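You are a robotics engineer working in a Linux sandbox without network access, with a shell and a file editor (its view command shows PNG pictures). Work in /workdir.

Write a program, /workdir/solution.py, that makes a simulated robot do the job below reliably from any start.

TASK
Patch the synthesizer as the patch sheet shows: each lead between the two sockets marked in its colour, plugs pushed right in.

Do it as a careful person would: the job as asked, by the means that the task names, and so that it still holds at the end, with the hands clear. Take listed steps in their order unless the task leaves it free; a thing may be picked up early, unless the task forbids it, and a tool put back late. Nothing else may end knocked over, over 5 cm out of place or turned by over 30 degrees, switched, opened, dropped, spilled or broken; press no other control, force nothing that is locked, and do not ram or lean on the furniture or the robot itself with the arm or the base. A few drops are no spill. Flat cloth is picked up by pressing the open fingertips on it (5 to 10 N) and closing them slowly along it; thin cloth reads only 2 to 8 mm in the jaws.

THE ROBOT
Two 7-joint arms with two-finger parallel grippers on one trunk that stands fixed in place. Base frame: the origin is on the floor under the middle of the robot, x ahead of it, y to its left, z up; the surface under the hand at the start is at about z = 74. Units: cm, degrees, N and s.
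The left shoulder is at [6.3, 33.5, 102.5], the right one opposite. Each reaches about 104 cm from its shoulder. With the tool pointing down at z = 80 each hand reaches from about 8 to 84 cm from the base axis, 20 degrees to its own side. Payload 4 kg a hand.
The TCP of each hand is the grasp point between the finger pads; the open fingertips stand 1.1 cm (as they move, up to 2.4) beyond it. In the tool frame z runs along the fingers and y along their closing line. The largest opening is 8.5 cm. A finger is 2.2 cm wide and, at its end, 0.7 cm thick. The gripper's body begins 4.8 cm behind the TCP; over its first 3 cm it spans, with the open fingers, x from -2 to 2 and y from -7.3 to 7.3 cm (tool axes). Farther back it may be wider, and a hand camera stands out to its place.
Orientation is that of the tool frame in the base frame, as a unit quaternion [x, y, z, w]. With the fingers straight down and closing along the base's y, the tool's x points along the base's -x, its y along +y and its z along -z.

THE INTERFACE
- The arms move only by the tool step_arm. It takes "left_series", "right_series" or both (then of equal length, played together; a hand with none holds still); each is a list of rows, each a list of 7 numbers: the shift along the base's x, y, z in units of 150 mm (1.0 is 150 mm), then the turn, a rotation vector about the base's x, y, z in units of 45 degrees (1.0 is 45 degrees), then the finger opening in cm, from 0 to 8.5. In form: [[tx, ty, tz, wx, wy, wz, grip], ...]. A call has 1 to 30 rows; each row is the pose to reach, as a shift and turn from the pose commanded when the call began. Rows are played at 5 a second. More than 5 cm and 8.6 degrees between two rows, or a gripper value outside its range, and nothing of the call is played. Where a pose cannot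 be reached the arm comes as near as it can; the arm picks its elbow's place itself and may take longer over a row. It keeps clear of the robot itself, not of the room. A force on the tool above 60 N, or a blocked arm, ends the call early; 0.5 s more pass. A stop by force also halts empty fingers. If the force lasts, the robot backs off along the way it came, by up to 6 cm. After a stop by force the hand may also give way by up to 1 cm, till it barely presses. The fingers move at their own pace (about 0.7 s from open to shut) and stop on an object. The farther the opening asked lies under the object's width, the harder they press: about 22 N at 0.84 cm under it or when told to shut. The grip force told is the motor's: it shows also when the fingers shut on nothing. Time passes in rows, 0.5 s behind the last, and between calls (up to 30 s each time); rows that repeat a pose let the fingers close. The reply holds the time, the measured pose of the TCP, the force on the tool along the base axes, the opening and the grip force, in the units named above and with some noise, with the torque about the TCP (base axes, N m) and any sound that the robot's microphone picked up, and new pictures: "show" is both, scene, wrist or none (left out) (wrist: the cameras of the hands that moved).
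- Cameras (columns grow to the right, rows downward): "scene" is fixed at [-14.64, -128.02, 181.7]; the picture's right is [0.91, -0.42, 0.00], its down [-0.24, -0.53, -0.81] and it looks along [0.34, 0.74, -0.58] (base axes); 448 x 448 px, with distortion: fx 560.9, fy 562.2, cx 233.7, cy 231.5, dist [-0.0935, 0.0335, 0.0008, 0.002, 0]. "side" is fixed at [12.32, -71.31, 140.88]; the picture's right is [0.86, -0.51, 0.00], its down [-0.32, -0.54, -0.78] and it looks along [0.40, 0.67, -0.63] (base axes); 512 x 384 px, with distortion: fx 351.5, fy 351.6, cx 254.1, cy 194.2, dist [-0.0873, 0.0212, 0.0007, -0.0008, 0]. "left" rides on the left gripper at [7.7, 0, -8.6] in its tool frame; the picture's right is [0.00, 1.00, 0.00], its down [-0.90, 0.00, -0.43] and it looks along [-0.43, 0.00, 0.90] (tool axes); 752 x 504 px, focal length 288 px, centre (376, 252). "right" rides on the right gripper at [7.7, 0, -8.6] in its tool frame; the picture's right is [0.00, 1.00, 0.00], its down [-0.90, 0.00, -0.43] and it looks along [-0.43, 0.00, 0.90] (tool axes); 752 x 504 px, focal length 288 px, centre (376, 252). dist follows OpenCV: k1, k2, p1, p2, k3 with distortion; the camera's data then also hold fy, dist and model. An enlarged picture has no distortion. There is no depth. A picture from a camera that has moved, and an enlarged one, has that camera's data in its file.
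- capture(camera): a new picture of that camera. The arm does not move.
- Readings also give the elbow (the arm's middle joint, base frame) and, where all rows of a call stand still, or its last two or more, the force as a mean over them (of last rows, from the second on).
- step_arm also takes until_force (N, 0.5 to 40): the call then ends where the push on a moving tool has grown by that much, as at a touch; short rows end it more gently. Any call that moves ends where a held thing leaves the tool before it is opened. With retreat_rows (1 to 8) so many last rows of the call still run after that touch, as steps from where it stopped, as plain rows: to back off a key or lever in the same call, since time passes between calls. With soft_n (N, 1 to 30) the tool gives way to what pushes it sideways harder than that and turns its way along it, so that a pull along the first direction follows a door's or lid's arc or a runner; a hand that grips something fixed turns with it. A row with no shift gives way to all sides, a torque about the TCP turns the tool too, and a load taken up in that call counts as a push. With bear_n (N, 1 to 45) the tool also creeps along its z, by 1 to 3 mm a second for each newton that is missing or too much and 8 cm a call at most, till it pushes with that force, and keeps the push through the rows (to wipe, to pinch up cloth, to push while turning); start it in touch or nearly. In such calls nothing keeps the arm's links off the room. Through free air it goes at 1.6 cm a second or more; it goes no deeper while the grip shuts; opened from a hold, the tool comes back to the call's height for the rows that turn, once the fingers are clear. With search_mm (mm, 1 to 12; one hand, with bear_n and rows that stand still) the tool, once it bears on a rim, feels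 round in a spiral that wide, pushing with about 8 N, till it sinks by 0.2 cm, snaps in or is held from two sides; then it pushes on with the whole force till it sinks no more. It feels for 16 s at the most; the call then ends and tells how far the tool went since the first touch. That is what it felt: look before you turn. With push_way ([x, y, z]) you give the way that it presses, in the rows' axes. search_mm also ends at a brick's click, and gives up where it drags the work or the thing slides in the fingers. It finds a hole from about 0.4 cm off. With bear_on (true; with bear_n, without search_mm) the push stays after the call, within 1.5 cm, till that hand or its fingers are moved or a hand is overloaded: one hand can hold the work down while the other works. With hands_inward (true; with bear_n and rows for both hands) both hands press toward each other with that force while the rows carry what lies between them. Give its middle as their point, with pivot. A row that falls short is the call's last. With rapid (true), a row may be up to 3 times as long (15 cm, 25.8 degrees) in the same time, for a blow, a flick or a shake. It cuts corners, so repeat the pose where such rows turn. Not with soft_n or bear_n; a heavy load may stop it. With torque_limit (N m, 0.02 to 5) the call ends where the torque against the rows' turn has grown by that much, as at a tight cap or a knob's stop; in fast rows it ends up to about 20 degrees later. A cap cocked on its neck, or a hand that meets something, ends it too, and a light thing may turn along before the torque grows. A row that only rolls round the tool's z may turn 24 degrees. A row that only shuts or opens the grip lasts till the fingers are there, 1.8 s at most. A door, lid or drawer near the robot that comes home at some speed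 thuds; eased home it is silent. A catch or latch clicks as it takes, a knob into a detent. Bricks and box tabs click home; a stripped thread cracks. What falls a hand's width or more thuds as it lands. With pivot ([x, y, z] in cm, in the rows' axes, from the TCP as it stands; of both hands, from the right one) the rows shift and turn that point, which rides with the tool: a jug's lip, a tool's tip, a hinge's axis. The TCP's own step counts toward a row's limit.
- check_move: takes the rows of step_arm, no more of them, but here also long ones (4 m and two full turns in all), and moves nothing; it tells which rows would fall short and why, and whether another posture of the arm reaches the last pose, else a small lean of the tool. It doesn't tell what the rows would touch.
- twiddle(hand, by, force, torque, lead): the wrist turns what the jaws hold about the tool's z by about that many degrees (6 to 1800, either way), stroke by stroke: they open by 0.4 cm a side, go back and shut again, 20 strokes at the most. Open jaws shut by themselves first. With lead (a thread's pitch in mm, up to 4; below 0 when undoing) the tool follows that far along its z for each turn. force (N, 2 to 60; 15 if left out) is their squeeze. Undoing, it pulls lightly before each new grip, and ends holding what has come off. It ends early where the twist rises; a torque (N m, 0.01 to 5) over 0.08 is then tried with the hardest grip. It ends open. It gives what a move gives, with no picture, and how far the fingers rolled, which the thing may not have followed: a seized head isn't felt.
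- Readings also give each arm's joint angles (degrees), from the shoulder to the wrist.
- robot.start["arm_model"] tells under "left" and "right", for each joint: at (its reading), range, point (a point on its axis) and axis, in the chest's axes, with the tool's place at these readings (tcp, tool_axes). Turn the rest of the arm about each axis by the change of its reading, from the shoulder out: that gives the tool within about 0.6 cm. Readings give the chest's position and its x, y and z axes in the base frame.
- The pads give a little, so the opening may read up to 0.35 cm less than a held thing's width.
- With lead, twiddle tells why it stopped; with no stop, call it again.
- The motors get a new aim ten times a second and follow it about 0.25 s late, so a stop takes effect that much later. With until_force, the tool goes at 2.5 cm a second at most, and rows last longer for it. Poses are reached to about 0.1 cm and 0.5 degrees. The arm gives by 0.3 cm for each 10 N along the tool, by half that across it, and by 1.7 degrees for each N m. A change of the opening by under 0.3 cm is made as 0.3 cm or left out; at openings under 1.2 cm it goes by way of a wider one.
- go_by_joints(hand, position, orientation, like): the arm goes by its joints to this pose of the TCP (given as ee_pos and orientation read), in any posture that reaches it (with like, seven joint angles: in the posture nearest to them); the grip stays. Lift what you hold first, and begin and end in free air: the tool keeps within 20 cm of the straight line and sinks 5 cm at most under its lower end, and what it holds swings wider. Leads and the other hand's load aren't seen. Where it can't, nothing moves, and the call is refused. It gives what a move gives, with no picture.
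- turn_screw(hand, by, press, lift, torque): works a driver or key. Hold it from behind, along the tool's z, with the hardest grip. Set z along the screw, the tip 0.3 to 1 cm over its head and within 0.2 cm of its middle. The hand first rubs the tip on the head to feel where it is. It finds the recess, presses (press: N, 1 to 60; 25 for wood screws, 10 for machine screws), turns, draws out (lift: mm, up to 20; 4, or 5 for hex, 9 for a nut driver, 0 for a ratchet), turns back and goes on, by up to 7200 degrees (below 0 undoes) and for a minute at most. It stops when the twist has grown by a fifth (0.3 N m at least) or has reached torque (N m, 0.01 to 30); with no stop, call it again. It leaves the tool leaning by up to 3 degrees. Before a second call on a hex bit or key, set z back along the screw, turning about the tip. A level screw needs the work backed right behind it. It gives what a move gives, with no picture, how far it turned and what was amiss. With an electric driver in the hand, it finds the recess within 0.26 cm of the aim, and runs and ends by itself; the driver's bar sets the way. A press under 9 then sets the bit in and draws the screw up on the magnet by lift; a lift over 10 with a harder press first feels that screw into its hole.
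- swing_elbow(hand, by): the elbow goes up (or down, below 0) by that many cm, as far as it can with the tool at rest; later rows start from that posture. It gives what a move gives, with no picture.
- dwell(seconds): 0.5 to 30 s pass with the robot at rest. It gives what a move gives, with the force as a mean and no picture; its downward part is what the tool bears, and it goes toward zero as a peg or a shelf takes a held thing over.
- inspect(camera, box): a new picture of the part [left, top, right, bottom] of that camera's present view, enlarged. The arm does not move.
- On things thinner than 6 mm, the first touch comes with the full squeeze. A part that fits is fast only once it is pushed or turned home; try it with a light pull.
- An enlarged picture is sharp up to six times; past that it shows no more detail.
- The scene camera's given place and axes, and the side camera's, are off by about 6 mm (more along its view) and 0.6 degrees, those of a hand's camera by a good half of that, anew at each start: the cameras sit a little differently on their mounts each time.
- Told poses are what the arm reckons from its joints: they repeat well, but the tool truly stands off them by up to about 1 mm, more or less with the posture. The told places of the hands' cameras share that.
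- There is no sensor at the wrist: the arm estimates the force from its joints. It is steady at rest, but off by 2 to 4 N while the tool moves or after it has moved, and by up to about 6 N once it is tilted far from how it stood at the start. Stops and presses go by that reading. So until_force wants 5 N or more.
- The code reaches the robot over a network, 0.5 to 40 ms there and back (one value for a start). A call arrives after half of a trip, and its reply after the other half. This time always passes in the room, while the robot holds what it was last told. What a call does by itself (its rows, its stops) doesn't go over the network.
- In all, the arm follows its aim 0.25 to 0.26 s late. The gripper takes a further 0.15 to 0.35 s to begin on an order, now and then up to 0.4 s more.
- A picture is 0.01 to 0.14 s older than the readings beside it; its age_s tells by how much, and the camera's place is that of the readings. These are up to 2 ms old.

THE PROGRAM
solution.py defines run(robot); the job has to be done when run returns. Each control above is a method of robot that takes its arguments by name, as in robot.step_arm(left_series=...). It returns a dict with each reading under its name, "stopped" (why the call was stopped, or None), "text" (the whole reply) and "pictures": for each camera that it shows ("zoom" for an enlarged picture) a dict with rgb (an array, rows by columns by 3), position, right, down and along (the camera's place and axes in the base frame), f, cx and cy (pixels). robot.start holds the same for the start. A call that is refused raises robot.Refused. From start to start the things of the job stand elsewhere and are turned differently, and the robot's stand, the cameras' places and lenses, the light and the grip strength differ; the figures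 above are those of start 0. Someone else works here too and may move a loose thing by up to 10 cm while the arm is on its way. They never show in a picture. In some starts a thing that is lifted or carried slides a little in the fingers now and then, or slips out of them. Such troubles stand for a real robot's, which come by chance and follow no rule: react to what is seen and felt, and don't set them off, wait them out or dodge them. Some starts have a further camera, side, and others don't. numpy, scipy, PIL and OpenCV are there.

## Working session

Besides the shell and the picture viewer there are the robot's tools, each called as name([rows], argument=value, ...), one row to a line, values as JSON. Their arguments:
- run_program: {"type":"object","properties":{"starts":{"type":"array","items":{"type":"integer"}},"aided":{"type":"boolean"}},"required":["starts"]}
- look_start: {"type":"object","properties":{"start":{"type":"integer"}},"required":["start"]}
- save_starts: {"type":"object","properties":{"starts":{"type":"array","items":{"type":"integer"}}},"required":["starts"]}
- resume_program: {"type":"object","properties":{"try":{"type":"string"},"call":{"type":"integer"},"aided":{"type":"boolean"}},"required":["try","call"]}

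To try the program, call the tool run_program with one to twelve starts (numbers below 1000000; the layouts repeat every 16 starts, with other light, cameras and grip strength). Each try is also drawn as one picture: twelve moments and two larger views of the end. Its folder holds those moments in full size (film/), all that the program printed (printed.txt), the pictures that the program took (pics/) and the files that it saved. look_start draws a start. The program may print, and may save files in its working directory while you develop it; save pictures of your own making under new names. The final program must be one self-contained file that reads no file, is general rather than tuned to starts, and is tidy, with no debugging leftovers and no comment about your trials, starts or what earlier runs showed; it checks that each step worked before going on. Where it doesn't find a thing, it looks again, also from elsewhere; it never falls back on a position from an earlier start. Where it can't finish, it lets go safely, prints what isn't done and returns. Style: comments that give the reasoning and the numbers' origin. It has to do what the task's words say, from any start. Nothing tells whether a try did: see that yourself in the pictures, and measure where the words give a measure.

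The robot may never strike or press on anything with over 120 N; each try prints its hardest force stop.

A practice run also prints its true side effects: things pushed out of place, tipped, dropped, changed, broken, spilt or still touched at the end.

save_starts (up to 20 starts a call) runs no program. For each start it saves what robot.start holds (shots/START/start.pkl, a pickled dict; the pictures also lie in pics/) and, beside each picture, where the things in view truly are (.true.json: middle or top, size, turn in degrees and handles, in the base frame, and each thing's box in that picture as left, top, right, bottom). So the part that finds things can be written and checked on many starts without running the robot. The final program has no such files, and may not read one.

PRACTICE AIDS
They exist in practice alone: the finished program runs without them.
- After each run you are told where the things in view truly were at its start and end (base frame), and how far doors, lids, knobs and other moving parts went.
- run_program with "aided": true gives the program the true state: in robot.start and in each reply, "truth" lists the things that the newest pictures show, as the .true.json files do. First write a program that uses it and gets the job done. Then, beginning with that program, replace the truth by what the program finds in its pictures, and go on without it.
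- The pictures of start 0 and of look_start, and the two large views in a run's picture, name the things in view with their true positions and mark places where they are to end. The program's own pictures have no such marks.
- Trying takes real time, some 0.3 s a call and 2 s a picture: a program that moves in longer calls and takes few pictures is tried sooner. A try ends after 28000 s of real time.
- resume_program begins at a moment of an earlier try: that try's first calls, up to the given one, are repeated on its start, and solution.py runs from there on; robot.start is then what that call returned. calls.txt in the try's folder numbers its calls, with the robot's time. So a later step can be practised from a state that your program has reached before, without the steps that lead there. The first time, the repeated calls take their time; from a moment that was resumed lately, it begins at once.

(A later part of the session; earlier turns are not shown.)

```bash
cd /workdir/dev; cat p6_task.py
```

```text
# ---------------------------------------------------------------------------
# The job
# ---------------------------------------------------------------------------
# Where the pads take a plug (cm from its tip). On the pin the 2.2 cm wide finger
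# stays clear of the barrel. On the barrel the fingertips end 0.5 cm behind its
# face, so that they stay off the panel when the plug is right in.
GRIP_ON_PIN, GRIP_ON_BARREL = 1.35, 5.3
PAD = 1.2               # a point well within the pads, along the tool from the TCP
SLANT = 20.0            # the barrel crosses the left tool's axis, so the cable passes the palm
GIVING = (90.0, 45.0)   # the right hand's yaw and lean that turn the tail up toward the left hand
HANGING = 34.5          # from the held plug's tail down to the free plug's tip
STEP_TRIES, LEAD_TRIES = 2, 12


class Job:
    """What is known of the table, and the steps that patch a lead."""

    def __init__(self, robot):
        self.rig = Rig(robot)
        self.left, self.right = Hand(self.rig, "left"), Hand(self.rig, "right")
        self.table = TABLE_Z
        self.panel = self.sheet = None
        self.patch = {}         # colour: its two sockets, in the order of plugging
        self.plugged = {}       # socket: the yaw at which the left hand got at it
        self.free_spot = None   # where the lead in hand was taken from
        self.retry = 0          # how often the present step has failed; varies its choices

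    # ----- Looking round -----------------------------------------------------
    def survey(self):
        left, right = self.left, self.right
        for hand in (right, left):
            hand.move([*hand.position[:2], self.table + 38])
        self.locate_panel()
        self.read_patch()
        self.touch_panel()
        self.panel = self.calibrate(left, [(45, -10, 32), (90, 25, 28), (180, 0, 24),
                                           (215, 10, 28)], doubt=[3, 3, 0.05, 3])
        self.park_left()
        self.calibrate(right, [(100, 30, 32), (140, 20, 25), (110, 35, 23)], doubt=[0.1] * 4)

    def locate_panel(self):
        for place in ((42, 22), (48, 8), (45, 36), (42, -5)):
            self.left.travel(np.append(place, self.table + 39), 0)
            self.panel, rings = find_panel(self.left.look(), self.table + PANEL_HEIGHT)
            if len(rings) >= 8:
                return
        raise Trouble("the synthesizer was not found")

    def read_patch(self):
        for back, right, lean in ((9, 16, 35), (5, 10, 35), (6, 23, 30), (0, 15, 42)):
            place = self.panel.point(right, back, 29)
            self.left.travel(place, max(self.panel.yaw, bearing(place - self.left.shoulder) + 10), lean)
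            reading = read_sheet(self.left.look(), self.table, 45)
            if reading:
                self.sheet, patch = reading
                # Leads go in from left to right, each with its rear plug first,
                # so that the hands mostly work over the part that is still bare.
                pairs = {colour: sorted(pair, key=lambda socket: socket[::-1], reverse=True)
                         for colour, pair in patch.items()}
                self.patch = dict(sorted(pairs.items(),
                                         key=lambda item: (item[1][0][0], -item[1][0][1])))
                LOG(self.patch)
                return
        raise Trouble("the patch sheet could not be read")

    def touch_panel(self):
        """Feel the panel's height with shut fingers, midway between four sockets."""
        left = self.left
        left.grip = 0
        left.travel(self.panel.point(3.5 * COLUMN_PITCH, ROW_PITCH / 2, 14), 150)
        left.shift(-9 * UP, touch=6)
        touched = not left.shift(-4 * UP, pace=0.15, touch=5)
        height = left.position[2] - FINGERTIP
        left.shift(6 * UP)
        left.grip = 8.5
        left.shift(8 * UP)
        LOG('  touch', height)
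        if not touched or abs(height - self.panel.origin[2]) > 1.5:
            raise Trouble("the panel was not felt where it was seen")
        self.panel.origin[2] = height
        self.table = height - PANEL_HEIGHT

    def calibrate(self, hand, attitudes, doubt):
        """Find how a hand's camera is seated; returns the panel as it sees it."""
        sightings = []
        for yaw, lean, distance in attitudes:
            view = hand.aim(self.panel.point(15, ROW_PITCH / 2), yaw, lean, distance)
            # Near the known place only: a cropped view might match a column off.
            _, panel = match_panel(view, self.panel.origin[2], self.panel.middle(), 2.5,
                                   self.panel.yaw + np.arange(-4, 4.1))
            rings = find_rings(view, panel, 0.9)
            LOG('  rings', len(rings), _)
            if len(rings) >= 6:
                sightings.append((view.picture, rings))
        if len(sightings) < len(attitudes) - 1:
            raise Trouble(f"the {hand.name} camera saw too few sockets")
        mount, panel, misfit = calibrate(sightings, self.panel, doubt)
        LOG('  mount', hand.name, mount.round(5).tolist(), panel.origin, panel.yaw, misfit)
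        if misfit > 1.0 or np.linalg.norm(mount[:3]) > 2.0:
            raise Trouble("the pictures of the panel disagree")
        hand.mount = mount
        return panel

    def station(self):
        """Where leads change hands: over the table beside the synthesizer, so
        that a lead that slips falls where it can be picked up again."""
        edge = min(self.panel.point(CASE[1], back)[1] for back in CASE[2:])
        return np.array([np.clip(self.panel.middle()[0], 40, 48), edge - 14, self.table + 40])

    def park_left(self):
        self.left.travel(self.panel.point(2, 3, 36), 110)

    def park_right(self):
        self.right.move(self.station() + (0, -12, -6), GIVING[0], 0)

    # ----- Picking a lead up -------------------------------------------------
    def seek(self, colour):
        """The most accessible loose plug of a colour and the level it lies on."""
        right = self.right
        right.grip = 8.5
        middle = self.station() * (1, 1, 0) + self.table * UP
        looks = [(0, -12, 180), (-4, -30, 150), (2, 4, 130), (10, -14, 200), (0, 22, 130)]
        for x, y, yaw in np.roll(looks, -(self.retry // 2), 0):
            area = middle + (x, y, 0)
            view = right.aim(area, yaw, -5, 42)
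            right.raise_elbow()
            found = [(score - self.awkwardness(view, plug, level), plug, level)
                     for level in (self.table, self.panel.origin[2])
                     for score, plug in find_plugs(view, colour, level, area, 35)
                     if self.is_loose(view, plug, level)]
            LOG('  found', [(round(s, 2), p.tip, round(bearing(p.axis))) for s, p, _ in found])
            if found:
                found.sort(key=lambda entry: -entry[0])
                return found[self.retry % len(found)][1:]
        raise Trouble("no loose plug was found")

    def is_loose(self, view, plug, level):
        """Neither print on the sheet, nor in a socket, nor beside a knob."""
        pin = plug.at(GRIP_ON_PIN)
        if self.sheet.hides(view, plug.middle()) or self.pin_grip(plug, level) is None:
            return False
        if level == self.table:
            return self.panel.outside(pin) > 2
        return self.panel.outside(pin) < 0 and self.panel.local(pin)[1] < KNOB_ROW - 4

    def awkwardness(self, view, plug, level):
        """A penalty for cables under the fingers, a close case and a leaning grip."""
        footprint = lattice(plug.at(GRIP_ON_PIN), np.cross(UP, plug.axis), plug.axis,
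                            np.linspace(-1.9, 1.9, 20), np.linspace(-1.3, 1.0, 12))
        clutter = sum(view.sample(mask, footprint).mean() for mask in colour_masks(view).values())
        return (4 * clutter + 0.1 * np.clip(8 - self.panel.outside(plug.tip), 0, 8)
                + 0.02 * abs(self.pin_grip(plug, level)[4]))

    def pin_grip(self, plug, level):
        """The right hand's pose astride a lying pin, camera on the tip's side.
        It leans only as far as the elbow needs; None if that does not help."""
        yaw = self.right.wound(bearing(-plug.axis), plug.tip)
        for lean in (0, -4, 4, -8, 8, -12, 12, -16, 16, -20, 20):
            # The fingertips reach 0.55 cm past the pin's middle, 0.15 short of the table.
            place = plug.at(GRIP_ON_PIN) - (FINGERTIP - 0.55) * attitude(yaw, lean)[:, 2]
            corner = FINGERTIP * np.cos(np.radians(lean)) + 1.1 * np.sin(np.radians(abs(lean)))
            place[2] = max(place[2], level + 0.1 + corner)
            pose = self.right.pose(place, yaw, lean)
            if self.right.reaches(pose):
                return pose
        return None

    def pick(self, colour):
        right = self.right
        self.park_left()
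        plug, level = self.seek(colour)
        grip = self.pin_grip(plug, level)
        right.grip = 2.2
        right.move([*grip[:2], self.table + 30], grip[3], 0)
        views = []
        for side in (-5, 5):
            right.move(grip[:3] + 18 * UP + side * heading(grip[3] + 90), lean=grip[4])
            views.append(right.look_closely(plug.middle(), 6))
        plug, score = fit_plug(views, colour, plug, lying(level, 0.4, 0.15), gates=WIDE_GATES)
        LOG('  plug', plug.tip, plug.axis, score); TRUTH(colour, plug); RECORD('lying', views, colour, plug)
        grip = self.pin_grip(plug, level)
        if score < 0.4 or grip is None:
            raise Trouble("the plug was not seen again from close by")
        grip[3] = wrap(grip[3], right.yaw - 180)
        right.go(grip + (0, 0, 6, 0, 0))
        right.go(grip + (0, 0, 2, 0, 0), touch=7)
        right.go(grip, pace=0.4, touch=6)
        if right.position[2] > grip[2] + 0.3:
            raise Trouble("the fingers came down on something")
        if abs(right.set_grip(0) - 2 * PIN_RADIUS) > 0.15:
            right.let_go()
            raise Trouble("the fingers did not shut on a pin")
        right.hold(plug)
        self.free_spot = plug.at(PLUG_END) * (1, 1, 0) + self.table * UP

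    def lift(self, hand):
        """Straight up until the free plug hangs clear of all that stands below.
        A lead that snags stops the move."""
        clearance = 14 if self.panel.outside(hand.position) < 5 else 6
        height = self.table + HANGING + clearance
        if hand.position[2] < height - 2:
            top = np.array([np.clip(hand.position[0], 30, 48), hand.position[1], height])
            if not hand.move(top, lean=-10 if hand is self.left else 0, touch=9):
                raise Trouble("the lead is caught on something")

    # ----- From hand to hand -------------------------------------------------
    def barrel_grip(self, plug):
        """The left hand's pose on the barrel of the plug in the right hand."""
        yaw = self.left.wound(self.right.yaw, plug.tip)
        tilt = np.degrees(np.arctan2(-plug.axis @ heading(yaw), -plug.axis[2]))
        # The two tools must stay 67 degrees apart, or the left camera meets the right hand.
        slant = min(SLANT, tilt + self.right.lean - 67)
        if slant < 2 or tilt > 100:
            raise Trouble("the plug has turned too far in the fingers")
        lean = slant - tilt
        return self.left.pose(plug.at(GRIP_ON_BARREL) - PAD * attitude(yaw, lean)[:, 2], yaw, lean)

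    def sight_given(self, colour):
        """The plug in the right hand as the left camera sees it. Two views from
        either side fix its distance and slope, which one view leaves open."""
        left, right = self.left, self.right
        guess = right.plug
        grip = self.barrel_grip(guess)
        axes = attitude(*grip[3:])
        left.grip = 4.0
        views = []
        for side in (-5, 5):
            left.travel(grip[:3] - 9 * axes[:, 2] + side * axes[:, 1], *grip[3:])
            views.append(left.look_closely(guess.middle(), 5))
        pads = guess.at(GRIP_ON_PIN)

        def pinched(plug):
            """The pin may have slid between the pads, but it still lies flat on them."""
            return np.append((plug.at(GRIP_ON_PIN) - pads) / 0.7, plug.axis @ right.axes[:, 1] / 0.05)

        for sag in (0, 20, -20, 45):
            start = guess.turned(pads, turn(right.axes[:, 1], sag))
            plug, score = fit_plug(views, colour, start, pinched, gates=WIDE_GATES)
            LOG('  handing', plug.tip - guess.tip, angle_between(plug.axis, guess.axis), score); TRUTH(colour, plug)
            if score > 0.7:
                RECORD('handing', views, colour, plug)
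                return plug
        raise Trouble("the plug was not seen in the right hand")

    def take_over(self, colour):
        left, right = self.left, self.right
        plug = self.sight_given(colour)
        right.hold(plug)
        grip = self.barrel_grip(plug)
        back = np.append(-attitude(*grip[3:])[:, 2], (0, 0))
        left.go(grip + 8 * back)
        left.go(grip + 3 * back)
        if not left.go(grip, pace=0.6, touch=8) or abs(left.set_grip(0) - 2 * BARREL_RADIUS) > 0.2:
            left.set_grip(4.0)
            left.go(grip + 9 * back)
            raise Trouble("the left fingers missed the barrel")
        left.hold(plug)
        right.let_go()
        right.shift(-7 * right.axes[:, 2])

    def hand_over_first(self, colour):
        self.lift(self.right)
        self.right.travel(self.station(), *GIVING)
        self.take_over(colour)

    def hand_over_second(self, colour):
        self.right.go(self.waiting_pose(self.patch[colour][0]))
        self.take_over(colour)
        self.park_right()

    def catch(self, colour):
        """Take the pin of the plug that hangs below the left hand, with the
        right hand lying level; its camera is then 10 cm lower."""
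        left, right = self.left, self.right
        right.grip = 4.0
        right.travel(self.station() + (-3, -12, -8), *GIVING)
        self.lift(left)
        left.travel(self.station() + (3, 4, 5), 160, -25)
        ahead = heading(GIVING[0])
        guess = Plug(left.plug.at(PLUG_END) + 4.5 * heading(left.yaw) - HANGING * UP, -UP)
        right.move(guess.tip - 14 * ahead + 14 * UP, lean=60)
        views = []
        for side in (-4, 4):
            right.move(guess.tip - 11 * ahead + (side, 0, 2), lean=90)
            views.append(right.look_closely(guess.middle(), 9))

        def plumb(plug):
            return np.append((plug.tip - guess.tip) / 4, plug.axis[:2] / 0.2)

        plug, _ = find_near(views[0], colour, guess, plumb, 8)
        plug, score = fit_plug(views, colour, plug, plumb, gates=WIDE_GATES)
        LOG('  hanging', plug.tip - guess.tip, score); TRUTH(colour, plug); RECORD('hanging', views, colour, plug)
        if score < 0.5 or plug.tip[2] < self.table + 9.5:
            raise Trouble("the free plug was not seen hanging")
        place = plug.at(GRIP_ON_PIN) - PAD * ahead
        right.move(place - 5 * ahead)
        right.move(place, pace=1)
        if abs(right.set_grip(0) - 2 * PIN_RADIUS) > 0.15:
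            right.let_go()
            right.shift(-8 * ahead)
            raise Trouble("the fingers missed the hanging pin")
        right.hold(plug)
        # Both hands come to one height, which gives the cable slack.
        self.carry(self.station() * (1, 1, 0) + (0, 6, self.panel.origin[2]))

    # ----- Plugging in -------------------------------------------------------
    def carry(self, below):
        """Both hands, each with a plug, to 27 cm above a point at the panel's level."""
        self.rig.move({self.left: self.left.pose(below + 27 * UP, 170, -5),
                       self.right: self.right.pose(self.beside(below) + 23 * UP, *GIVING)})

    @staticmethod
    def beside(point):
        """15 cm leave room between the hands and slack in the cable. Nearer
        to the trunk than 29 cm the right elbow could not fold enough."""
        return np.array([max(point[0] - 4, 29), point[1] - 15, point[2]])

    def waiting_pose(self, socket):
        return self.right.pose(self.beside(self.panel.socket(socket)) + 15 * UP, *GIVING)

    def upright(self, tip, yaw):
        """The left hand's pose that stands its plug upright with the tip at a point."""
        held = self.left.held
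        lean = np.degrees(np.arctan2(held.axis[0], held.axis[2]))
        return self.left.pose(tip - attitude(yaw, lean) @ held.tip, yaw, lean)

    def way_in(self, socket, yaws, own=()):
        """The yaw that keeps the leaning hand and its low camera, which stands
        10 cm out, farthest from the plugs that are in already."""
        target = self.panel.socket(socket)
        others = [self.panel.socket(other) for other in (*self.plugged, *own)]

        def crowding(yaw):
            spots = [target - out * heading(yaw) for out in (5, 10)]
            return sum(np.exp(-np.sum((spot - other) ** 2) / 40) for spot in spots for other in others)

        usable = [yaw for yaw in yaws if self.left.wound(yaw - 15, target) == yaw - 15
                  and self.left.reaches(self.upright(target - PIN_END * UP, yaw))]
        if not usable:
            raise Trouble("the socket is out of reach")
        # Earlier yaws in the list are preferred where the room is about equal.
        usable.sort(key=lambda yaw: crowding(yaw) + 0.04 * yaws.index(yaw))
        return usable[self.retry % len(usable)]

    def check_panel(self):
        """Make sure from the bare sockets that the synthesizer has not been moved."""
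        view = self.left.look()
        rings = find_rings(view, self.panel)
        LOG('  rings', len(rings))
        if len(rings) < 2:
            panel, rings = find_panel(view, self.panel.origin[2], self.panel)
            if rings and np.linalg.norm(panel.middle() - self.panel.middle()) > 0.5:
                self.panel = panel
                raise Trouble("the synthesizer has been moved")

    def check_grip(self, colour):
        """Allow for a plug that has slid along in the left fingers."""
        left = self.left
        front = barrel_front(left.look_closely(left.plug.at(PIN_END), 4), colour, left.plug)
        LOG('  front', front); TRUTH(colour, left.plug)
        if front is not None:
            left.held.tip -= (front - PIN_END) * left.held.axis

    def plug_first(self, colour):
        socket = self.patch[colour][0]
        self.carry(self.panel.socket(socket))
        self.check_panel()
        self.check_grip(colour)
        yaw = self.way_in(socket, [180, 160, 200, 140])
        if not self.rig.move({self.left: self.upright(self.panel.socket(socket) + 3 * UP, yaw),
                              self.right: self.waiting_pose(socket)}, touch=10):
            raise Trouble("the way down to the socket is blocked")
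        self.insert(socket)

    def plug_second(self, colour):
        left = self.left
        first, socket = self.patch[colour]
        target = self.panel.socket(socket)
        yaw = self.way_in(socket, [70, 90, 50, 110, 130, 150, 170, 190, 210, 240])
        # As high as the cable allows, since its other end is plugged in.
        span = np.linalg.norm(target - self.panel.socket(first))
        height = np.clip(np.sqrt(max(0, (CABLE_LENGTH - 3) ** 2 - span ** 2)) + 5, 12, 22)
        left.move(target + height * UP, yaw, 0)
        self.check_panel()
        self.check_grip(colour)
        if not left.go(self.upright(target + 3 * UP, yaw), touch=10):
            raise Trouble("the way down to the socket is blocked")
        self.insert(socket)

    def feel_tip(self, spot):
        """Touch the bare panel with the pin. The camera tells the tip's direction
        well but not its distance; the touch tells that to 0.1 cm."""
        left = self.left
        left.go(self.upright(spot + 1.2 * UP, left.yaw), pace=1)
        touched = not left.shift(-2.6 * UP, pace=0.2, touch=5)
        ray = left.plug.tip - left.position - left.axes @ CAMERA_PLACE
        error = ray * (spot[2] - left.plug.tip[2]) / ray[2]
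        LOG('  touch', error, left.held.tip)
        left.shift(0.8 * UP)
        if not touched or abs(error[2]) > 1.1:
            raise Trouble("the pin did not touch the panel where it should")
        left.held.tip += error @ left.axes

    def insert(self, socket):
        """From 3 cm above the socket until the plug has snapped in."""
        left = self.left
        hole = self.panel.socket(socket)
        view = left.look_closely(hole + 2 * UP, 5)
        pixel = find_ring(view, hole)
        if pixel is not None:       # a cable may hide it; the panel's place serves then
            hole = view.on_level(pixel, hole[2])
        LOG('  ring', pixel, hole - self.panel.socket(socket)); TRUTH(None, left.plug)
        self.feel_tip(hole - 1.7 * heading(left.yaw + 120 * self.retry))

        def depth():
            return hole[2] - left.plug.tip[2]

        left.go(self.upright(hole + 0.6 * UP, left.yaw), pace=1)
        # The pin slides in freely by 0.9 cm. Only then is it safe to push hard.
        left.shift(-2.6 * UP, pace=0.2, touch=6)
        LOG('  depth', depth())
        if depth() < 0.6:
            left.rest(3, bear_n=8, search_mm=6, push_way=[0, 0, -1])
            LOG('  searched', depth(), left.plug.tip - hole)
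        if depth() < 0.6:
            raise Trouble("the pin did not find the socket")
        if not self.push_home(hole):
            raise Trouble("the plug did not snap in")
        self.plugged[socket] = left.yaw
        left.let_go()
        self.withdraw()

    def push_home(self, hole):
        """Push fits take up to 24 N. If there is no snap the plug is askew or has
        slid in the fingers: the socket stands it upright for a new grip."""
        left = self.left
        for force in (26, 32, 36):
            left.shift(-4.5 * UP, pace=0.3, touch=force)
            LOG('  pushed', hole[2] - left.plug.tip[2])
            if self.rig.heard("snap"):
                return True
            left.set_grip(2.5)
            left.go(self.upright(hole - 1.5 * UP, left.yaw), pace=1)
            if left.set_grip(0) < BARREL_RADIUS:
                break
        return False

    def withdraw(self):
        """Back the left hand off its plug and out of the loops. If it hooks one,
        it dips and tries to one side, rather than pull a plug out."""
        left = self.left
        left.shift(-4 * left.axes[:, 2], touch=10)
        start = left.position
        for side in (0, 4, -4):
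            top = [*(start - 5 * left.axes[:, 2] + side * left.axes[:, 1])[:2], self.panel.origin[2] + 24]
            if left.move(top, lean=0, touch=8):
                return
            left.move([*(left.position - side * left.axes[:, 1])[:2], max(start[2], left.position[2] - 6)])
        raise Trouble("the left hand is caught in a loop")

    # ----- When a step fails -------------------------------------------------
    def unplug(self, colour):
        """The second plug has fallen, perhaps among the others. Pulling the first
        one out again lets the lead hang free, as after the first hand-over."""
        left = self.left
        socket = next(socket for socket in self.patch[colour] if socket in self.plugged)
        hole, yaw = self.panel.socket(socket), self.plugged[socket]
        self.park_right()
        plug = Plug(hole - PIN_END * UP, -UP)
        axes = attitude(yaw, SLANT)
        grip = left.pose(plug.at(GRIP_ON_BARREL) - PAD * axes[:, 2], yaw, SLANT)
        left.grip = 3.0
        left.travel(hole + 24 * UP, yaw)
        self.check_panel()
        left.go(grip + np.append(-7 * axes[:, 2], (0, 0)), touch=10)
        if not left.go(grip, pace=0.6, touch=9) or abs(left.set_grip(0) - 2 * BARREL_RADIUS) > 0.2:
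            left.let_go()
            raise Trouble("the plug in the socket could not be gripped")
        left.hold(plug)
        if not left.shift(4.5 * UP, pace=0.3, touch=35):
            left.let_go()
            raise Trouble("the plug does not come out")
        del self.plugged[socket]

    def lay_down(self, hand):
        """Put a hanging lead back, drawing it out flat on the way down."""
        self.lift(hand)
        spot = self.free_spot
        hand.travel(spot + (10, 0, 38), 90 if hand is self.left else 180)
        hand.move(spot + 8 * UP, lean=-40 if hand is self.left else 0)
        hand.shift(-5 * UP, pace=0.5, touch=6)
        hand.let_go()
        hand.move(hand.position + 28 * UP, lean=0)

    def back_off(self):
        """After a failed step: note what has slipped, and lift low hands clear."""
        for hand in (self.left, self.right):
            hand.rest(4)
            if hand.held is not None and hand.opening < 0.4:
                hand.let_go()
        if self.left.position[2] < self.panel.origin[2] + 14:
            if self.left.held is None:
                self.withdraw()
            else:
                self.left.move([*self.left.position[:2], self.panel.origin[2] + 14], touch=10)
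        if self.right.held is None and self.right.position[2] < self.table + 28:
            self.right.shift(-8 * self.right.axes[:, 2])
            self.right.move([*self.right.position[:2], self.table + 30], lean=min(self.right.lean, 45))

    def start_afresh(self, colour):
        """A step keeps failing with this grip, so give the grip up."""
        holding = [hand for hand in (self.left, self.right) if hand.held is not None]
        if len(holding) == 2:
            self.carry(self.station() * (1, 1, 0) + (0, 6, self.panel.origin[2]))
            self.left.let_go()
            self.left.shift(-8 * self.left.axes[:, 2])
            self.park_left()
        elif holding and any(socket in self.plugged for socket in self.patch[colour]):
            holding[0].let_go()     # it hangs on its cable
            self.back_off()
        elif holding:
            (self.park_right if holding[0] is self.left else self.park_left)()
            self.lay_down(holding[0])

    # ----- The whole ---------------------------------------------------------
    def next_step(self, colour):
        """What follows from which hands hold a plug and how many plugs are in."""
        plugs_in = sum(socket in self.plugged for socket in self.patch[colour])
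        if plugs_in == 2:
            return None
        if self.left.held is not None:
            if plugs_in:
                return self.plug_second
            return self.catch if self.right.held is None else self.plug_first
        if self.right.held is not None:
            return self.hand_over_second if plugs_in else self.hand_over_first
        return self.unplug if plugs_in else self.pick

    def patch_lead(self, colour):
        failures = collections.Counter()
        while (step := self.next_step(colour)) and failures.total() < LEAD_TRIES:
            self.retry = failures[step]
            try:
                LOG('STEP', colour, step.__name__)
                step(colour)
            except Trouble as trouble:
                failures[step] += 1
                print(f"{colour} lead: {trouble}"); LOG('TROUBLE', colour, trouble)
                self.back_off()
                if self.next_step(colour) == step and failures[step] % STEP_TRIES == 0:
                    self.start_afresh(colour)


def run(robot):
    job = Job(robot)
    job.survey()
    for colour in job.patch:
        job.patch_lead(colour)
    job.park_left()
    job.left.look()
```

```bash
cd /workdir/dev; cat p5_hand.py hooks.py; cat sm.sh; cat zz.py
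```

```text
# ---------------------------------------------------------------------------
# The hands
# ---------------------------------------------------------------------------
class Rig:
    """The robot with its newest readings."""

    def __init__(self, robot):
        self.robot = robot
        self.readings = robot.start
        self.sounds = ""        # what the microphone picked up in the last move

    def call(self, control, **arguments):
        try:
            reply = getattr(self.robot, control)(**arguments)
        except self.robot.Refused as refusal:
            raise Trouble(f"{control} was refused: {refusal}") from refusal
        if "left_ee_pos" in reply:
            self.readings = reply
            self.sounds += " ".join(line for line in reply["text"].splitlines() if "heard" in line)
        return reply

    def heard(self, sound):
        return sound in self.sounds

    def play(self, rows, **options):
        series = {f"{hand.name}_series": np.array(own, float).tolist()
                  for hand, own in rows.items()}
        reply = self.call("step_arm", **series, **options)
        for hand in rows:
            hand.last_yaw = hand.yaw
        return reply

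    def move(self, goals, pace=3.0, touch=None):
        """Take one hand or both straight to their poses, at `pace` cm a row at
        most. With `touch` (N) a contact may end the move; then False is returned."""
        self.sounds = ""
        ways = {hand: (hand.pose(), goal - hand.pose()) for hand, goal in goals.items()}
        # Rows may be 8.6 degrees apart. The ends are eased to keep a hanging
        # plug from swinging, which makes the middle 1.5 times as fast.
        count = max(int(1.5 * max(np.linalg.norm(way[:3]) / pace, np.linalg.norm(way[3:]) / 7.5)) + 1
                    for _, way in ways.values())
        share = np.arange(1, count + 1) / count
        options = {"until_force": touch} if touch else {}
        # 22 rows turn by less than half a turn, so the rotation vectors do not flip.
        for part in np.array_split(share ** 2 * (3 - 2 * share), -(-count // 22)):
            reply = self.play({hand: hand.rows_to(start + np.outer(part, way))
                               for hand, (start, way) in ways.items()}, **options)
            if reply["stopped"]:
                if touch and "force" in reply["stopped"]:
                    return False
                raise Trouble(f"a move was stopped: {reply['stopped']}")
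            for hand, (start, way) in ways.items():
                gap = hand.pose() - start - part[-1] * way
                # Under a push the arm gives by some 0.4 cm for each 10 N.
                if np.linalg.norm(gap[:3]) > 1.0 + (touch or 0) / 20 or abs(gap[3:]).max() > 4:
                    raise Trouble(f"the {hand.name} hand fell short of {(start + way).round(1)}")
        return True


class Hand:
    """One hand with its camera. The closing line always stays level, so a pose
    is a position, a yaw and a lean. The yaw is counted on through full turns,
    because the wrist has a stop."""

    def __init__(self, rig, name):
        self.rig, self.name = rig, name
        self.mount = np.zeros(6)
        self.held = None        # the plug in its fingers, in the tool frame
        self.grip = min(8.5, self.reading("gripper_width"))
        self.shoulder = np.array([6.3, 33.5 if name == "left" else -33.5, 102.5])
        last_joint = self.reading("joint angles")[6]
        self.last_yaw = (bearing(self.position - self.shoulder) + 180
                         + (-last_joint if name == "left" else last_joint))

    def reading(self, what):
        return self.rig.readings[f"{self.name}_{what}"]

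    @property
    def position(self):
        return np.array(self.reading("ee_pos"), float)

    @property
    def axes(self):
        return Rotation.from_quat(self.reading("orientation")).as_matrix()

    @property
    def yaw(self):
        return wrap(bearing(self.axes[:, 1]) - 90, self.last_yaw - 180)

    @property
    def lean(self):
        return float(np.degrees(np.arctan2(self.axes[:, 2] @ heading(self.yaw), -self.axes[2, 2])))

    @property
    def opening(self):
        return self.reading("gripper_width")

    @property
    def plug(self):
        return self.held.out_of(self.position, self.axes)

    def hold(self, plug):
        self.held = plug.into(self.position, self.axes)

    def reaches(self, pose):
        wrist = pose[:3] - HAND_LENGTH * attitude(*pose[3:])[:, 2]
        return WRIST_REACH[0] < np.linalg.norm(wrist - self.shoulder) < WRIST_REACH[1]

    def wound(self, yaw, position):
        """`yaw` counted so that the wrist can take it at `position`. Its stop
        lies where the camera stands between the hand and the shoulder."""
        return wrap(yaw, bearing(np.asarray(position) - self.shoulder))

    def pose(self, position=None, yaw=None, lean=None):
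        """Five numbers; what is left out stays as it is."""
        return np.array([*(self.position if position is None else position),
                         self.yaw if yaw is None else yaw, self.lean if lean is None else lean])

    def rows_to(self, poses):
        here, axes = self.position, self.axes
        turns = [Rotation.from_matrix(attitude(*pose[3:]) @ axes.T) for pose in poses]
        return [[*(pose[:3] - here) / 15, *rotation.as_rotvec(degrees=True) / 45, self.grip]
                for pose, rotation in zip(poses, turns)]

    def move(self, position=None, yaw=None, lean=None, **options):
        return self.rig.move({self: self.pose(position, yaw, lean)}, **options)

    def go(self, pose, **options):
        return self.rig.move({self: pose}, **options)

    def travel(self, position, yaw, lean=0.0):
        """A move in free air. Long turns are made upright, because a hand that
        leans away from the shoulder runs into the stop of joint 6."""
        yaw = self.wound(yaw, position)
        if abs(yaw - self.yaw) > 100:
            if abs(self.lean) > 10:
                self.move(lean=0)
            self.move(position, yaw, 0)
        self.move(position, yaw, lean)

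    def shift(self, by, **options):
        return self.move(self.position + by, **options)

    def set_grip(self, opening):
        """Five resting rows cover the gripper's delay and its travel."""
        self.grip = opening
        self.rest(5)
        return self.opening

    def let_go(self):
        """Opening to 2.5 cm frees a barrel without touching its neighbours."""
        self.held = None
        self.set_grip(2.5)

    def rest(self, count, **options):
        return self.rig.play({self: [[0, 0, 0, 0, 0, 0, self.grip]] * count}, **options)

    def raise_elbow(self):
        """Undo the elbow's drift: on top it is far from its stops and the room."""
        self.rig.call("swing_elbow", hand=self.name, by=20)

    def aim(self, point, yaw, lean, distance):
        """Look at a point from a distance. It comes to lie 12 degrees off the
        tool's axis, in the part of the picture that the fingers leave free."""
        slope = np.radians(lean + 12)
        camera = point + distance * (np.cos(slope) * UP - np.sin(slope) * heading(yaw))
        self.travel(camera - attitude(yaw, lean) @ CAMERA_PLACE, yaw, lean)
        return self.look()

    def look(self):
        return View(self.rig.call("capture", camera=self.name)["pictures"][self.name], self.mount)

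    def look_closely(self, point, radius):
        """An enlarged picture of `radius` cm round a point."""
        camera = self.position + self.axes @ CAMERA_PLACE
        # The camera's axes and lens in the tool frame, from the task.
        right, down, along = ((point - camera) @ self.axes) @ np.array(
            [[0, -0.9, -0.43], [1, 0, 0], [0, -0.43, 0.9]])
        along = max(along, 1.0)
        half = np.clip(288 * radius / along, 42, 250)
        u = np.clip(376 + 288 * right / along, 1.3 * half, 752 - 1.3 * half)
        v = np.clip(252 + 288 * down / along, half, 504 - half)
        box = [int(u - 1.3 * half), int(v - half), int(u + 1.3 * half), int(v + half)]
        return View(self.rig.call("inspect", camera=self.name, box=box)["pictures"]["zoom"],
                    self.mount)


# ======== development hooks (not part of the final program) ========
import time as _time, pickle as _pickle, inspect as _inspect
np.set_printoptions(precision=2, suppress=True, linewidth=200)
_log=open('log.txt','w'); _n=[0]; _truth={}; _rig=[None]
def LOG(*a):
    print(*a,file=_log,flush=True)
_call=Rig.call
def _where():
    return '>'.join(f.function for f in _inspect.stack()[2:7][::-1] if f.function not in('call','play','_logged','<module>','<listcomp>','_run_code','run','move','_run_module_as_main','_run_module_code','run_path','patch_lead','go'))
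def _logged(self,control,**kw):
    _rig[0]=self
    r=_call(self,control,**kw); _n[0]+=1
    for t in r.get('truth') or []:
        pass
    if 'truth' in r and r.get('pictures'): _truth['now']=r['truth']
    if control in('capture','inspect'):
        LOG(f'#{_n[0]} PIC {kw.get("camera")} {_where()}')
    elif 'left_ee_pos' in r:
        h=kw.get('hand') or ('left' if 'left_series' in kw else 'right')
        extra=r['text'].split('\n'); extra=[l for l in extra if not l.startswith(('left_','right_','chest','time_s')) and 'joints allow' not in l]
        R=Rotation.from_quat(r[h+'_orientation']).as_matrix(); yw=bearing(R[:,1])-90
        LOG(f'#{_n[0]} t={r["time_s"]:.0f} {control[:5]} {h[0]} {_where()} p={np.array(r[h+"_ee_pos"])} y={wrap(yw):.0f} l={np.degrees(np.arctan2(R[:,2]@heading(yw),-R[2,2])):.0f} F={r[h+"_ft_force"]} w={r[h+"_gripper_width"]} q={" ".join("%.0f"%a for a in r[h+"_joint angles"])}',' | '.join(extra).replace('the force on the tool changed by as much as was asked; the commanded pose now lies on the row\'s line, as far along as the tool got','force').replace('; the commanded pose is now the measured one',''))
    return r
Rig.call=_logged
def TRUTH(colour,plug=None):
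    for t in _truth.get('now',[]):
        if t['name'].endswith((colour or '')+' plug'):
            if plug is None: LOG('   true',t['centre'],t.get('yaw'),t.get('tilt'))
            elif np.linalg.norm(plug.at(3.7)-t['centre'])<2: LOG('   true',t['centre'],t.get('yaw'),t.get('tilt'),'err',plug.at(3.7)-t['centre'],'est tilt %.1f bearing %.0f'%(angle_between(plug.axis,-UP),bearing(plug.axis)))
def SNAP(P,half=70,cam='side'):
    rb=_rig[0].robot
    if cam not in rb.start['pictures']: cam='scene'
    pic=rb.start['pictures'][cam]; v=View(pic); u=v.project(P); H,W=pic['rgb'].shape[:2]
    u=np.clip(u,[half*1.3,half],[W-half*1.3,H-half])
    _rig[0].call('inspect',camera=cam,box=[int(u[0]-half*1.3),int(u[1]-half),int(u[0]+half*1.3),int(u[1]+half)])
def RECORD(kind,views,colour,plug):
    ts=[t for t in _truth.get('now',[]) if t['name']==colour+' plug' and np.linalg.norm(plug.at(3.7)-t['centre'])<2]
    hand=_rig[0].readings
    _pickle.dump(dict(kind=kind,views=[dict(v.picture,position=v.position,right=v.axes[:,0],down=v.axes[:,1],along=v.axes[:,2]) for v in views],colour=colour,tip=plug.tip,axis=plug.axis,truth=ts[0] if ts else None),open('rec_%03d_%s.pkl'%(_n[0],kind),'wb'))
# summary of a run's log
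grep -E "^  [a-z]|^   true|TROUBLE|STEP|out of reach" /workdir/runs/$1*/log.txt | grep -v raise_elbow | sed 's/ q=[-0-9 ]*//; s/step_ //; s/p=\[.*F=/F=/' | cut -c1-${2:-140}
import sys
from ut import *
run=sorted(glob.glob('/workdir/runs/%s*'%sys.argv[1]))[-1]
f=sorted(glob.glob(run+'/pics/*.png'))
sel=sys.argv[2]
if ':' in sel:
    a,b=[int(x) if x else None for x in sel.split(':')]; f=f[a:b]
else: f=[x for x in f if int(os.path.basename(x).split('_')[0]) in [int(k) for k in sel.split(',')]]
cols=int(sys.argv[3]) if len(sys.argv)>3 else 4; w=int(sys.argv[4]) if len(sys.argv)>4 else 340
mont(f,cols,w,int(w*.77),labels=[os.path.basename(x)[:-4] for x in f])
```

```bash
cd /workdir/dev; cat p2_panel.py p3_plug.py
```

```text
# ---------------------------------------------------------------------------
# The synthesizer's panel
# ---------------------------------------------------------------------------
class Panel:
    """Where the panel lies: socket (0, 0), and the bearing from front to back."""

    def __init__(self, origin, yaw):
        self.origin = np.array(origin, float)
        self.yaw = float(yaw)
        self.back = heading(yaw)
        self.right = heading(yaw - 90)

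    def point(self, right, back, up=0.0):
        return self.origin + right * self.right + back * self.back + up * UP

    def socket(self, socket):
        return self.point(socket[0] * COLUMN_PITCH, socket[1] * ROW_PITCH)

    def middle(self):
        return self.point((CASE[0] + CASE[1]) / 2, (CASE[2] + CASE[3]) / 2)

    def local(self, point):
        offset = np.asarray(point) - self.origin
        return np.stack([offset @ self.right, offset @ self.back, offset[..., 2]], -1)

    def outside(self, point):
        """Level distance from the case's outline, negative over the case."""
        local = self.local(point)
        dx = np.maximum(CASE[0] - local[..., 0], local[..., 0] - CASE[1])
        dy = np.maximum(CASE[2] - local[..., 1], local[..., 1] - CASE[3])
        return np.where((dx > 0) & (dy > 0), np.hypot(dx, dy), np.maximum(dx, dy))


def panel_pattern(scale):
    """The panel's dark print and knobs, drawn at `scale` pixels per cm."""
    xs = np.arange(-2.45, 28.95, 1 / scale)
    ys = np.arange(-3.15, 15.1, 1 / scale)
    x, y = np.meshgrid(xs, ys)
    across = (x + COLUMN_PITCH / 2) % COLUMN_PITCH - COLUMN_PITCH / 2
    dark = np.zeros(x.shape, np.float32)
    for row in (0.0, ROW_PITCH):
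        dark[(abs(y - row + 1.8) < 0.4) & (abs(across) < 1.7)] = 0.45    # label
        dark[np.hypot(across, y - row) < RING_RADIUS] = 1
    dark[np.hypot(across, y - KNOB_ROW) < 1.15] = 1
    dark[abs(across) > COLUMN_PITCH / 2 - 0.15] = 0.7                    # dividing line
    dark[y > 13.55] = 0.7                                                 # name strip
    return cv2.GaussianBlur(dark, (0, 0), 0.25 * scale), xs[0], ys[0]


def match_panel(view, z, near, reach, yaws):
    """The best placing of the whole pattern within `reach` of `near`. Matching
    the whole print, not single rings, keeps the columns apart even when most
    sockets are hidden by plugs."""
    scale = 3
    pattern, x0, y0 = panel_pattern(scale)
    steps = np.arange(-reach - 19, reach + 19, 1 / scale)
    centre = np.array([near[0], near[1], z])
    # Coloured plugs count as bright in their strongest channel, so they leave
    # little trace. Darkness is taken against the bright surround, so shadows
    # and the light's level drop out.
    bright = view.rgb.max(2).astype(np.float32)
    distance = np.linalg.norm(centre - view.position)
    bright = cv2.GaussianBlur(bright, (0, 0), max(0.5, 0.4 * view.f / distance / scale))
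    flat = view.sample(bright, lattice(centre, heading(0), heading(90), steps, steps))
    surround = cv2.morphologyEx(flat, cv2.MORPH_CLOSE, disc(1.8 * scale))
    darkness = cv2.GaussianBlur((surround - flat) / (surround + 15), (0, 0), 0.2 * scale)
    best = (-1.0, None)
    for yaw in yaws:
        axes = Panel(centre, yaw)
        grid = (lattice(0, axes.right, axes.back, steps, steps)[..., :2] - steps[0]) * scale
        grid = grid.astype(np.float32)
        turned = cv2.remap(darkness, grid[..., 0], grid[..., 1], cv2.INTER_LINEAR)
        # A faint chequer keeps the normalised score from blowing up on bare table.
        turned += 0.05 * (np.indices(turned.shape).sum(0) % 2).astype(np.float32)
        place, score = peak(cv2.matchTemplate(turned, pattern, cv2.TM_CCOEFF_NORMED))
        if score > best[0]:
            right, back = steps[0] + place / scale - (x0, y0)
            best = (score, Panel(axes.point(right, back), yaw))
    return best


def find_ring(view, guess, reach=0.6):
    """The pixel of a socket's centre near the point `guess`, or None. Only the
    ring's outer edge is used, as the hole shines white from some angles."""
    if not view.shows(guess, 8):
        return None
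    scale, outer = 25, RING_RADIUS + 0.35
    steps = np.arange(-round(outer * scale), round(outer * scale) + 1) / scale
    radius = np.hypot(*np.meshgrid(steps, steps)).astype(np.float32)
    pattern = np.tanh((radius - RING_RADIUS) / 0.1)
    mask = ((radius > 0.58) & (radius < outer)).astype(np.float32)
    margin = round(reach * scale)
    wide = np.arange(-margin - len(steps) // 2, margin + len(steps) // 2 + 1) / scale
    patch = view.sample(view.grey(), lattice(guess, heading(0), heading(90), wide, wide))
    score = np.nan_to_num(cv2.matchTemplate(patch, pattern, cv2.TM_CCOEFF_NORMED, mask=mask),
                          posinf=0, neginf=0)
    place, fit = peak(score)
    offset = (place - margin) / scale
    if fit < 0.88 or abs(offset).max() > reach - 1 / scale:
        return None
    return view.project(guess + np.append(offset, 0))


def find_rings(view, panel, reach=0.6):
    rings = {socket: find_ring(view, panel.socket(socket), reach) for socket in SOCKETS}
    return {socket: pixel for socket, pixel in rings.items() if pixel is not None}


def fit_rings(view, panel, rings):
    """The panel shifted and turned onto the rings' pixels."""
    if not rings:
        return panel
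    z = panel.origin[2]
    seen = view.on_level(np.array(list(rings.values())), z)

    def misfit(x):
        trial = Panel([x[0], x[1], z], x[2])
        gaps = np.array([trial.socket(socket) for socket in rings]) - seen
        # The given yaw (good to a degree) steadies a fit to one or two rings.
        return np.append(gaps[:, :2].ravel(), 0.05 * (x[2] - panel.yaw))

    x = least_squares(misfit, [*panel.origin[:2], panel.yaw], loss="soft_l1", f_scale=0.1).x
    return Panel([x[0], x[1], z], x[2])


def find_panel(view, z, earlier=None):
    """The panel and the pixels of its bare sockets, or (None, {})."""
    if earlier is None:     # anywhere in view, facing the robot more or less
        score, panel = match_panel(view, z, view.position + (12, -5, 0), 32, np.arange(-60, 61, 4))
    else:                   # someone may have moved it by 10 cm
        score, panel = match_panel(view, z, earlier.middle(), 12,
                                   earlier.yaw + np.arange(-32, 33, 4))
    score, panel = match_panel(view, z, panel.middle(), 1.5, panel.yaw + np.arange(-4, 4.1, 0.5))
    if score < 0.5:
        return None, {}
    rings = find_rings(view, panel, 0.9)
    return fit_rings(view, panel, rings), rings


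def calibrate(sightings, panel, doubt):
    """One camera's seating error and the panel's true place, from pictures of
    the rings taken at different attitudes; also the misfit in pixels. `doubt`
    tells how far the given panel may be off (x, y, z, yaw)."""
    start = np.concatenate([np.zeros(6), panel.origin, [panel.yaw]])
    # The task gives the seating error as some 0.35 cm (more along the view) and 0.35 degrees.
    spread = np.concatenate([[0.35, 0.35, 0.6], np.radians([0.35] * 3), doubt])

    def misfit(x):
        trial = Panel(x[6:9], x[9])
        gaps = [View(picture, x[:6]).project([trial.socket(s) for s in rings])
                - np.array(list(rings.values())) for picture, rings in sightings]
        # The arm's own error of 0.1 cm shifts all rings of a picture alike, so
        # each counts as good to 1.5 pixels only.
        return np.concatenate([np.concatenate(gaps).ravel() / 1.5, (x - start) / spread])

    fit = least_squares(misfit, start)
    pixels = 1.5 * np.sqrt(np.mean(fit.fun[:-10] ** 2))
    return fit.x[:6], Panel(fit.x[6:9], fit.x[9]), pixels


# ---------------------------------------------------------------------------
# Colours and plugs
# ---------------------------------------------------------------------------
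# Hue windows (degrees) after white balance, alike for print and plastic. The
# gaps leave out wood and orange cloth (15 to 30) and plum paint (310 to 340).
HUES = {"red": (-10, 11), "yellow": (35, 62), "green": (105, 165),
        "blue": (203, 243), "purple": (262, 299)}

# The coloured part's outline as two convex pieces of (distance from tip, radius).
PROFILE = ([(3.0, 0.62), (3.1, 0.70), (6.05, 0.70), (6.3, 0.60), (6.6, 0.42)],
           [(6.3, 0.46), (7.4, 0.28)])
BARREL_MIDDLE = 4.7
WIDE_GATES = (1.0, 0.5, 0.25, 0.12)     # for a fit that may start 1 cm off


def colour_masks(view):
    """A mask of each lead colour. Table, panel and gripper are grey, so the
    median of the unsaturated pixels tells the camera's cast."""
    if not hasattr(view, "masks"):
        rgb = cv2.GaussianBlur(view.rgb.astype(np.float32), (0, 0), 0.7) / 255
        hsv = cv2.cvtColor(rgb, cv2.COLOR_RGB2HSV)
        grey = rgb[(hsv[..., 1] < 0.3) & (hsv[..., 2] > 0.2)]
        if len(grey) > 1000:
            rgb = rgb / np.median(grey / grey.mean(1, keepdims=True), 0)
        hue, saturation, value = cv2.split(cv2.cvtColor(rgb, cv2.COLOR_RGB2HSV))
        chroma = saturation * value
        view.masks = {}
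        for colour, (low, high) in HUES.items():
            own = chroma * ((wrap(hue, -30) > low) & (wrap(hue, -30) < high) & (saturation > 0.2))
            # Cutting at 0.4 of the chroma close by puts the edge in the same
            # place in bright light, in shadow and in a blurred picture.
            nearby = cv2.dilate(own, disc(5))
            strong = cv2.dilate(((saturation > 0.36) & (own > 0.07)).astype(np.uint8), disc(3))
            view.masks[colour] = ((own > 0.4 * nearby) & (strong > 0)).astype(np.uint8)
    return view.masks


class Plug:
    """A plug's tip and the unit vector from its tail toward its tip."""

    def __init__(self, tip, axis):
        self.tip = np.array(tip, float)
        self.axis = unit(axis)

    def at(self, distance):
        return self.tip - distance * self.axis

    def middle(self):
        return self.at(BARREL_MIDDLE)

    def into(self, position, axes):
        return Plug((self.tip - position) @ axes, self.axis @ axes)

    def out_of(self, position, axes):
        return Plug(position + axes @ self.tip, axes @ self.axis)

    def turned(self, pivot, rotation):
        return Plug(pivot + rotation @ (self.tip - pivot), rotation @ self.axis)

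    def sideways(self):
        first = unit(np.cross(self.axis, np.eye(3)[np.argmin(abs(self.axis))]))
        return first, np.cross(self.axis, first)


def outline_gap(view, plug, pixels):
    """How far pixels lie outside (+) or inside (-) the plug's outline, in cm."""
    fan = np.linspace(0, 2 * np.pi, 32, endpoint=False)
    first, second = plug.sideways()
    circle = np.outer(np.cos(fan), first) + np.outer(np.sin(fan), second)
    gaps = []
    for piece in PROFILE:
        points = view.project(np.concatenate([plug.at(s) + r * circle for s, r in piece]))
        hull = points[cv2.convexHull(points.astype(np.float32), returnPoints=False).ravel()]
        edges = np.roll(hull, -1, 0) - hull
        normals = edges[:, ::-1] * (1, -1) / (np.linalg.norm(edges, axis=1)[:, None] + 1e-9)
        gaps.append((pixels @ normals.T - (hull * normals).sum(1)).max(1))
    depth = (plug.middle() - view.position) @ view.axes[:, 2]
    return np.minimum(*gaps) * depth / view.f


def edge_pixels(view, colour, around, radius):
    """Points on the colour's outline within `radius` cm of the ray to `around`."""
    mask = ndimage.binary_fill_holes(
        cv2.morphologyEx(colour_masks(view)[colour], cv2.MORPH_CLOSE, disc(1)))
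    rows, columns = np.nonzero(mask[:, 1:] != mask[:, :-1])
    upright = np.column_stack([columns + 0.5, rows])
    rows, columns = np.nonzero(mask[1:] != mask[:-1])
    pixels = np.concatenate([upright, np.column_stack([columns, rows + 0.5])])
    rays = view.ray(pixels)
    rays /= np.linalg.norm(rays, axis=1)[:, None]
    return pixels[np.linalg.norm(np.cross(rays, around - view.position), axis=1) < radius]


def outline_share(view, colour, plug):
    """The share of the barrel that shows the colour, and of a band round it that does not."""
    side = unit(np.cross(plug.axis, plug.middle() - view.position))
    mask = colour_masks(view)[colour].astype(np.float32)
    along = -np.linspace(3.4, 5.9, 12)
    inside = view.sample(mask, lattice(plug.tip, side, plug.axis, np.linspace(-.5, .5, 7), along))
    beside = view.sample(mask, lattice(plug.tip, side, plug.axis, np.array([-.95, .95]), along))
    return float(inside.mean()), float(1 - beside.mean())


def fit_plug(views, colour, guess, prior, gates=(0.6, 0.3, 0.15)):
    """Fit the outline to one or more pictures. `prior(plug)` gives further
    misfits in standard deviations. Returns the plug and a score up to 1."""
    edges = [edge_pixels(view, colour, guess.middle(), 3.6) for view in views]
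    first, second = guess.sideways()

    def plug_of(x):
        axis = unit(guess.axis + x[3] * first + x[4] * second)
        return Plug(guess.middle() + x[:3] + BARREL_MIDDLE * axis, axis)

    x = np.zeros(5)
    for gate in gates:
        near = [pixels[abs(outline_gap(view, plug_of(x), pixels)) < gate]
                for view, pixels in zip(views, edges)]
        if min(len(pixels) for pixels in near) < 20:
            return guess, 0.0
        near = [pixels[::len(pixels) // 250 + 1] for pixels in near]

        def misfit(x):
            plug = plug_of(x)
            parts = [prior(plug)]
            for view, pixels in zip(views, near):
                gaps = outline_gap(view, plug, pixels)
                # Edges far off the outline (cables, fingers) fade out. A whole
                # outline weighs like 30 independent points good to 0.03 cm.
                faded = gaps / np.sqrt(1 + (3 * gaps / gate) ** 2)
                parts.append(faded / 0.03 * np.sqrt(30 / len(pixels)))
            return np.concatenate(parts)

        x = least_squares(misfit, x, jac=lambda x: slopes(misfit, x), max_nfev=15).x
    plug = plug_of(x)
    scores = []
    for view, pixels in zip(views, edges):
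        gaps = abs(outline_gap(view, plug, pixels))
        filled, clear = outline_share(view, colour, plug)
        scores.append(filled * clear * (gaps < 0.07).sum() / max(1, (gaps < 0.25).sum()))
    return plug, min(scores)


def slopes(function, x, step=2e-3):
    """A Jacobian by steps large enough to pass over the outline's facets."""
    here = function(x)
    return np.column_stack([(function(x + step * e) - here) / step for e in np.eye(len(x))])


def lying(level, height=0.1, slope=0.03):
    """The prior for a plug that lies flat on the surface at `level`."""
    return lambda plug: np.array([(plug.middle()[2] - level - BARREL_RADIUS) / height,
                                  plug.axis[2] / slope])


def barrels(view, colour, centre, across, along, reach):
    """Where the colour is as thick as a barrel, taken as lying in the plane
    through `centre`; a rough plug for each place, pointing either way."""
    scale = 10
    steps = np.arange(-reach, reach, 1 / scale)
    mask = colour_masks(view)[colour].astype(np.float32)
    flat = view.sample(mask, lattice(centre, across, along, steps, steps)) > 0.5
    flat = cv2.morphologyEx(flat.astype(np.uint8), cv2.MORPH_CLOSE, disc(1))
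    labels, count = ndimage.label(cv2.distanceTransform(flat, cv2.DIST_L2, 5) > 0.45 * scale)
    for k in range(1, count + 1):
        rows, columns = np.nonzero(labels == k)
        if 0.15 < len(rows) / scale ** 2 < 9:
            core = np.outer(steps[columns], across) + np.outer(steps[rows], along)
            axis = np.linalg.svd(core - core.mean(0), full_matrices=False)[2][0]
            middle = centre + core.mean(0)
            yield [Plug(middle + BARREL_MIDDLE * way, way) for way in (axis, -axis)]


def find_plugs(view, colour, level, near, reach):
    """Plugs of a colour within `reach` of `near`, taken as lying at `level`;
    a list of (score, plug)."""
    centre = np.array([near[0], near[1], level + BARREL_RADIUS])
    found = []
    for guesses in barrels(view, colour, centre, heading(0), heading(90), reach):
        # The barrel's square end is the pin's; its tapered end runs into the cable.
        fits = [fit_plug([view], colour, guess, lying(level, 0.5, 0.1), gates=(0.5, 0.2))
                for guess in guesses]
        plug, score = max(fits, key=lambda fit: fit[1] + 0.3 * cable_share(view, colour, fit[0]))
        if score > 0.3:
            found.append((score, plug))
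    return found


def barrel_front(view, colour, plug):
    """How far from the supposed tip the colour begins along the plug's near
    side, or None if no barrel shows there. Unlike the outline's width, this
    edge stays sharp in the shade between the fingers."""
    side = unit(np.cross(plug.axis, plug.middle() - view.position))
    near = plug.tip + (BARREL_RADIUS - 0.05) * np.cross(plug.axis, side)
    along = np.arange(0.5, PLUG_END, 0.02)
    mask = colour_masks(view)[colour].astype(np.float32)
    strip = view.sample(mask, lattice(near, side, plug.axis, np.linspace(-0.2, 0.2, 5), -along))
    # The barrel is the first stretch of colour that is 0.8 cm long.
    solid = ndimage.binary_opening(strip.mean(1) > 0.5, np.ones(40))
    return float(along[solid.argmax()]) if solid.any() and not solid[0] else None


def find_near(view, colour, guess, prior, reach):
    """The plug that stands about like `guess`, within `reach` of it, and its score."""
    side = unit(np.cross(guess.axis, guess.middle() - view.position))
    starts = [guess] + [Plug(pair[0].middle() + BARREL_MIDDLE * guess.axis, guess.axis)
                        for pair in barrels(view, colour, guess.middle(), side, guess.axis, reach)]
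    return max((fit_plug([view], colour, start, prior) for start in starts), key=lambda fit: fit[1])


def cable_share(view, colour, plug):
    """How much of the tail shows the colour, less how much of the pin does."""
    mask = colour_masks(view)[colour].astype(np.float32)
    side = unit(np.cross(plug.axis, plug.middle() - view.position))
    across = np.linspace(-0.15, 0.15, 3)
    tail, pin = (view.sample(mask, lattice(plug.tip, side, plug.axis, across, -np.linspace(*s, 8)))
                 for s in ((6.9, 7.8), (1.4, 2.4)))
    return float(tail.max(1).mean() - pin.max(1).mean())
```

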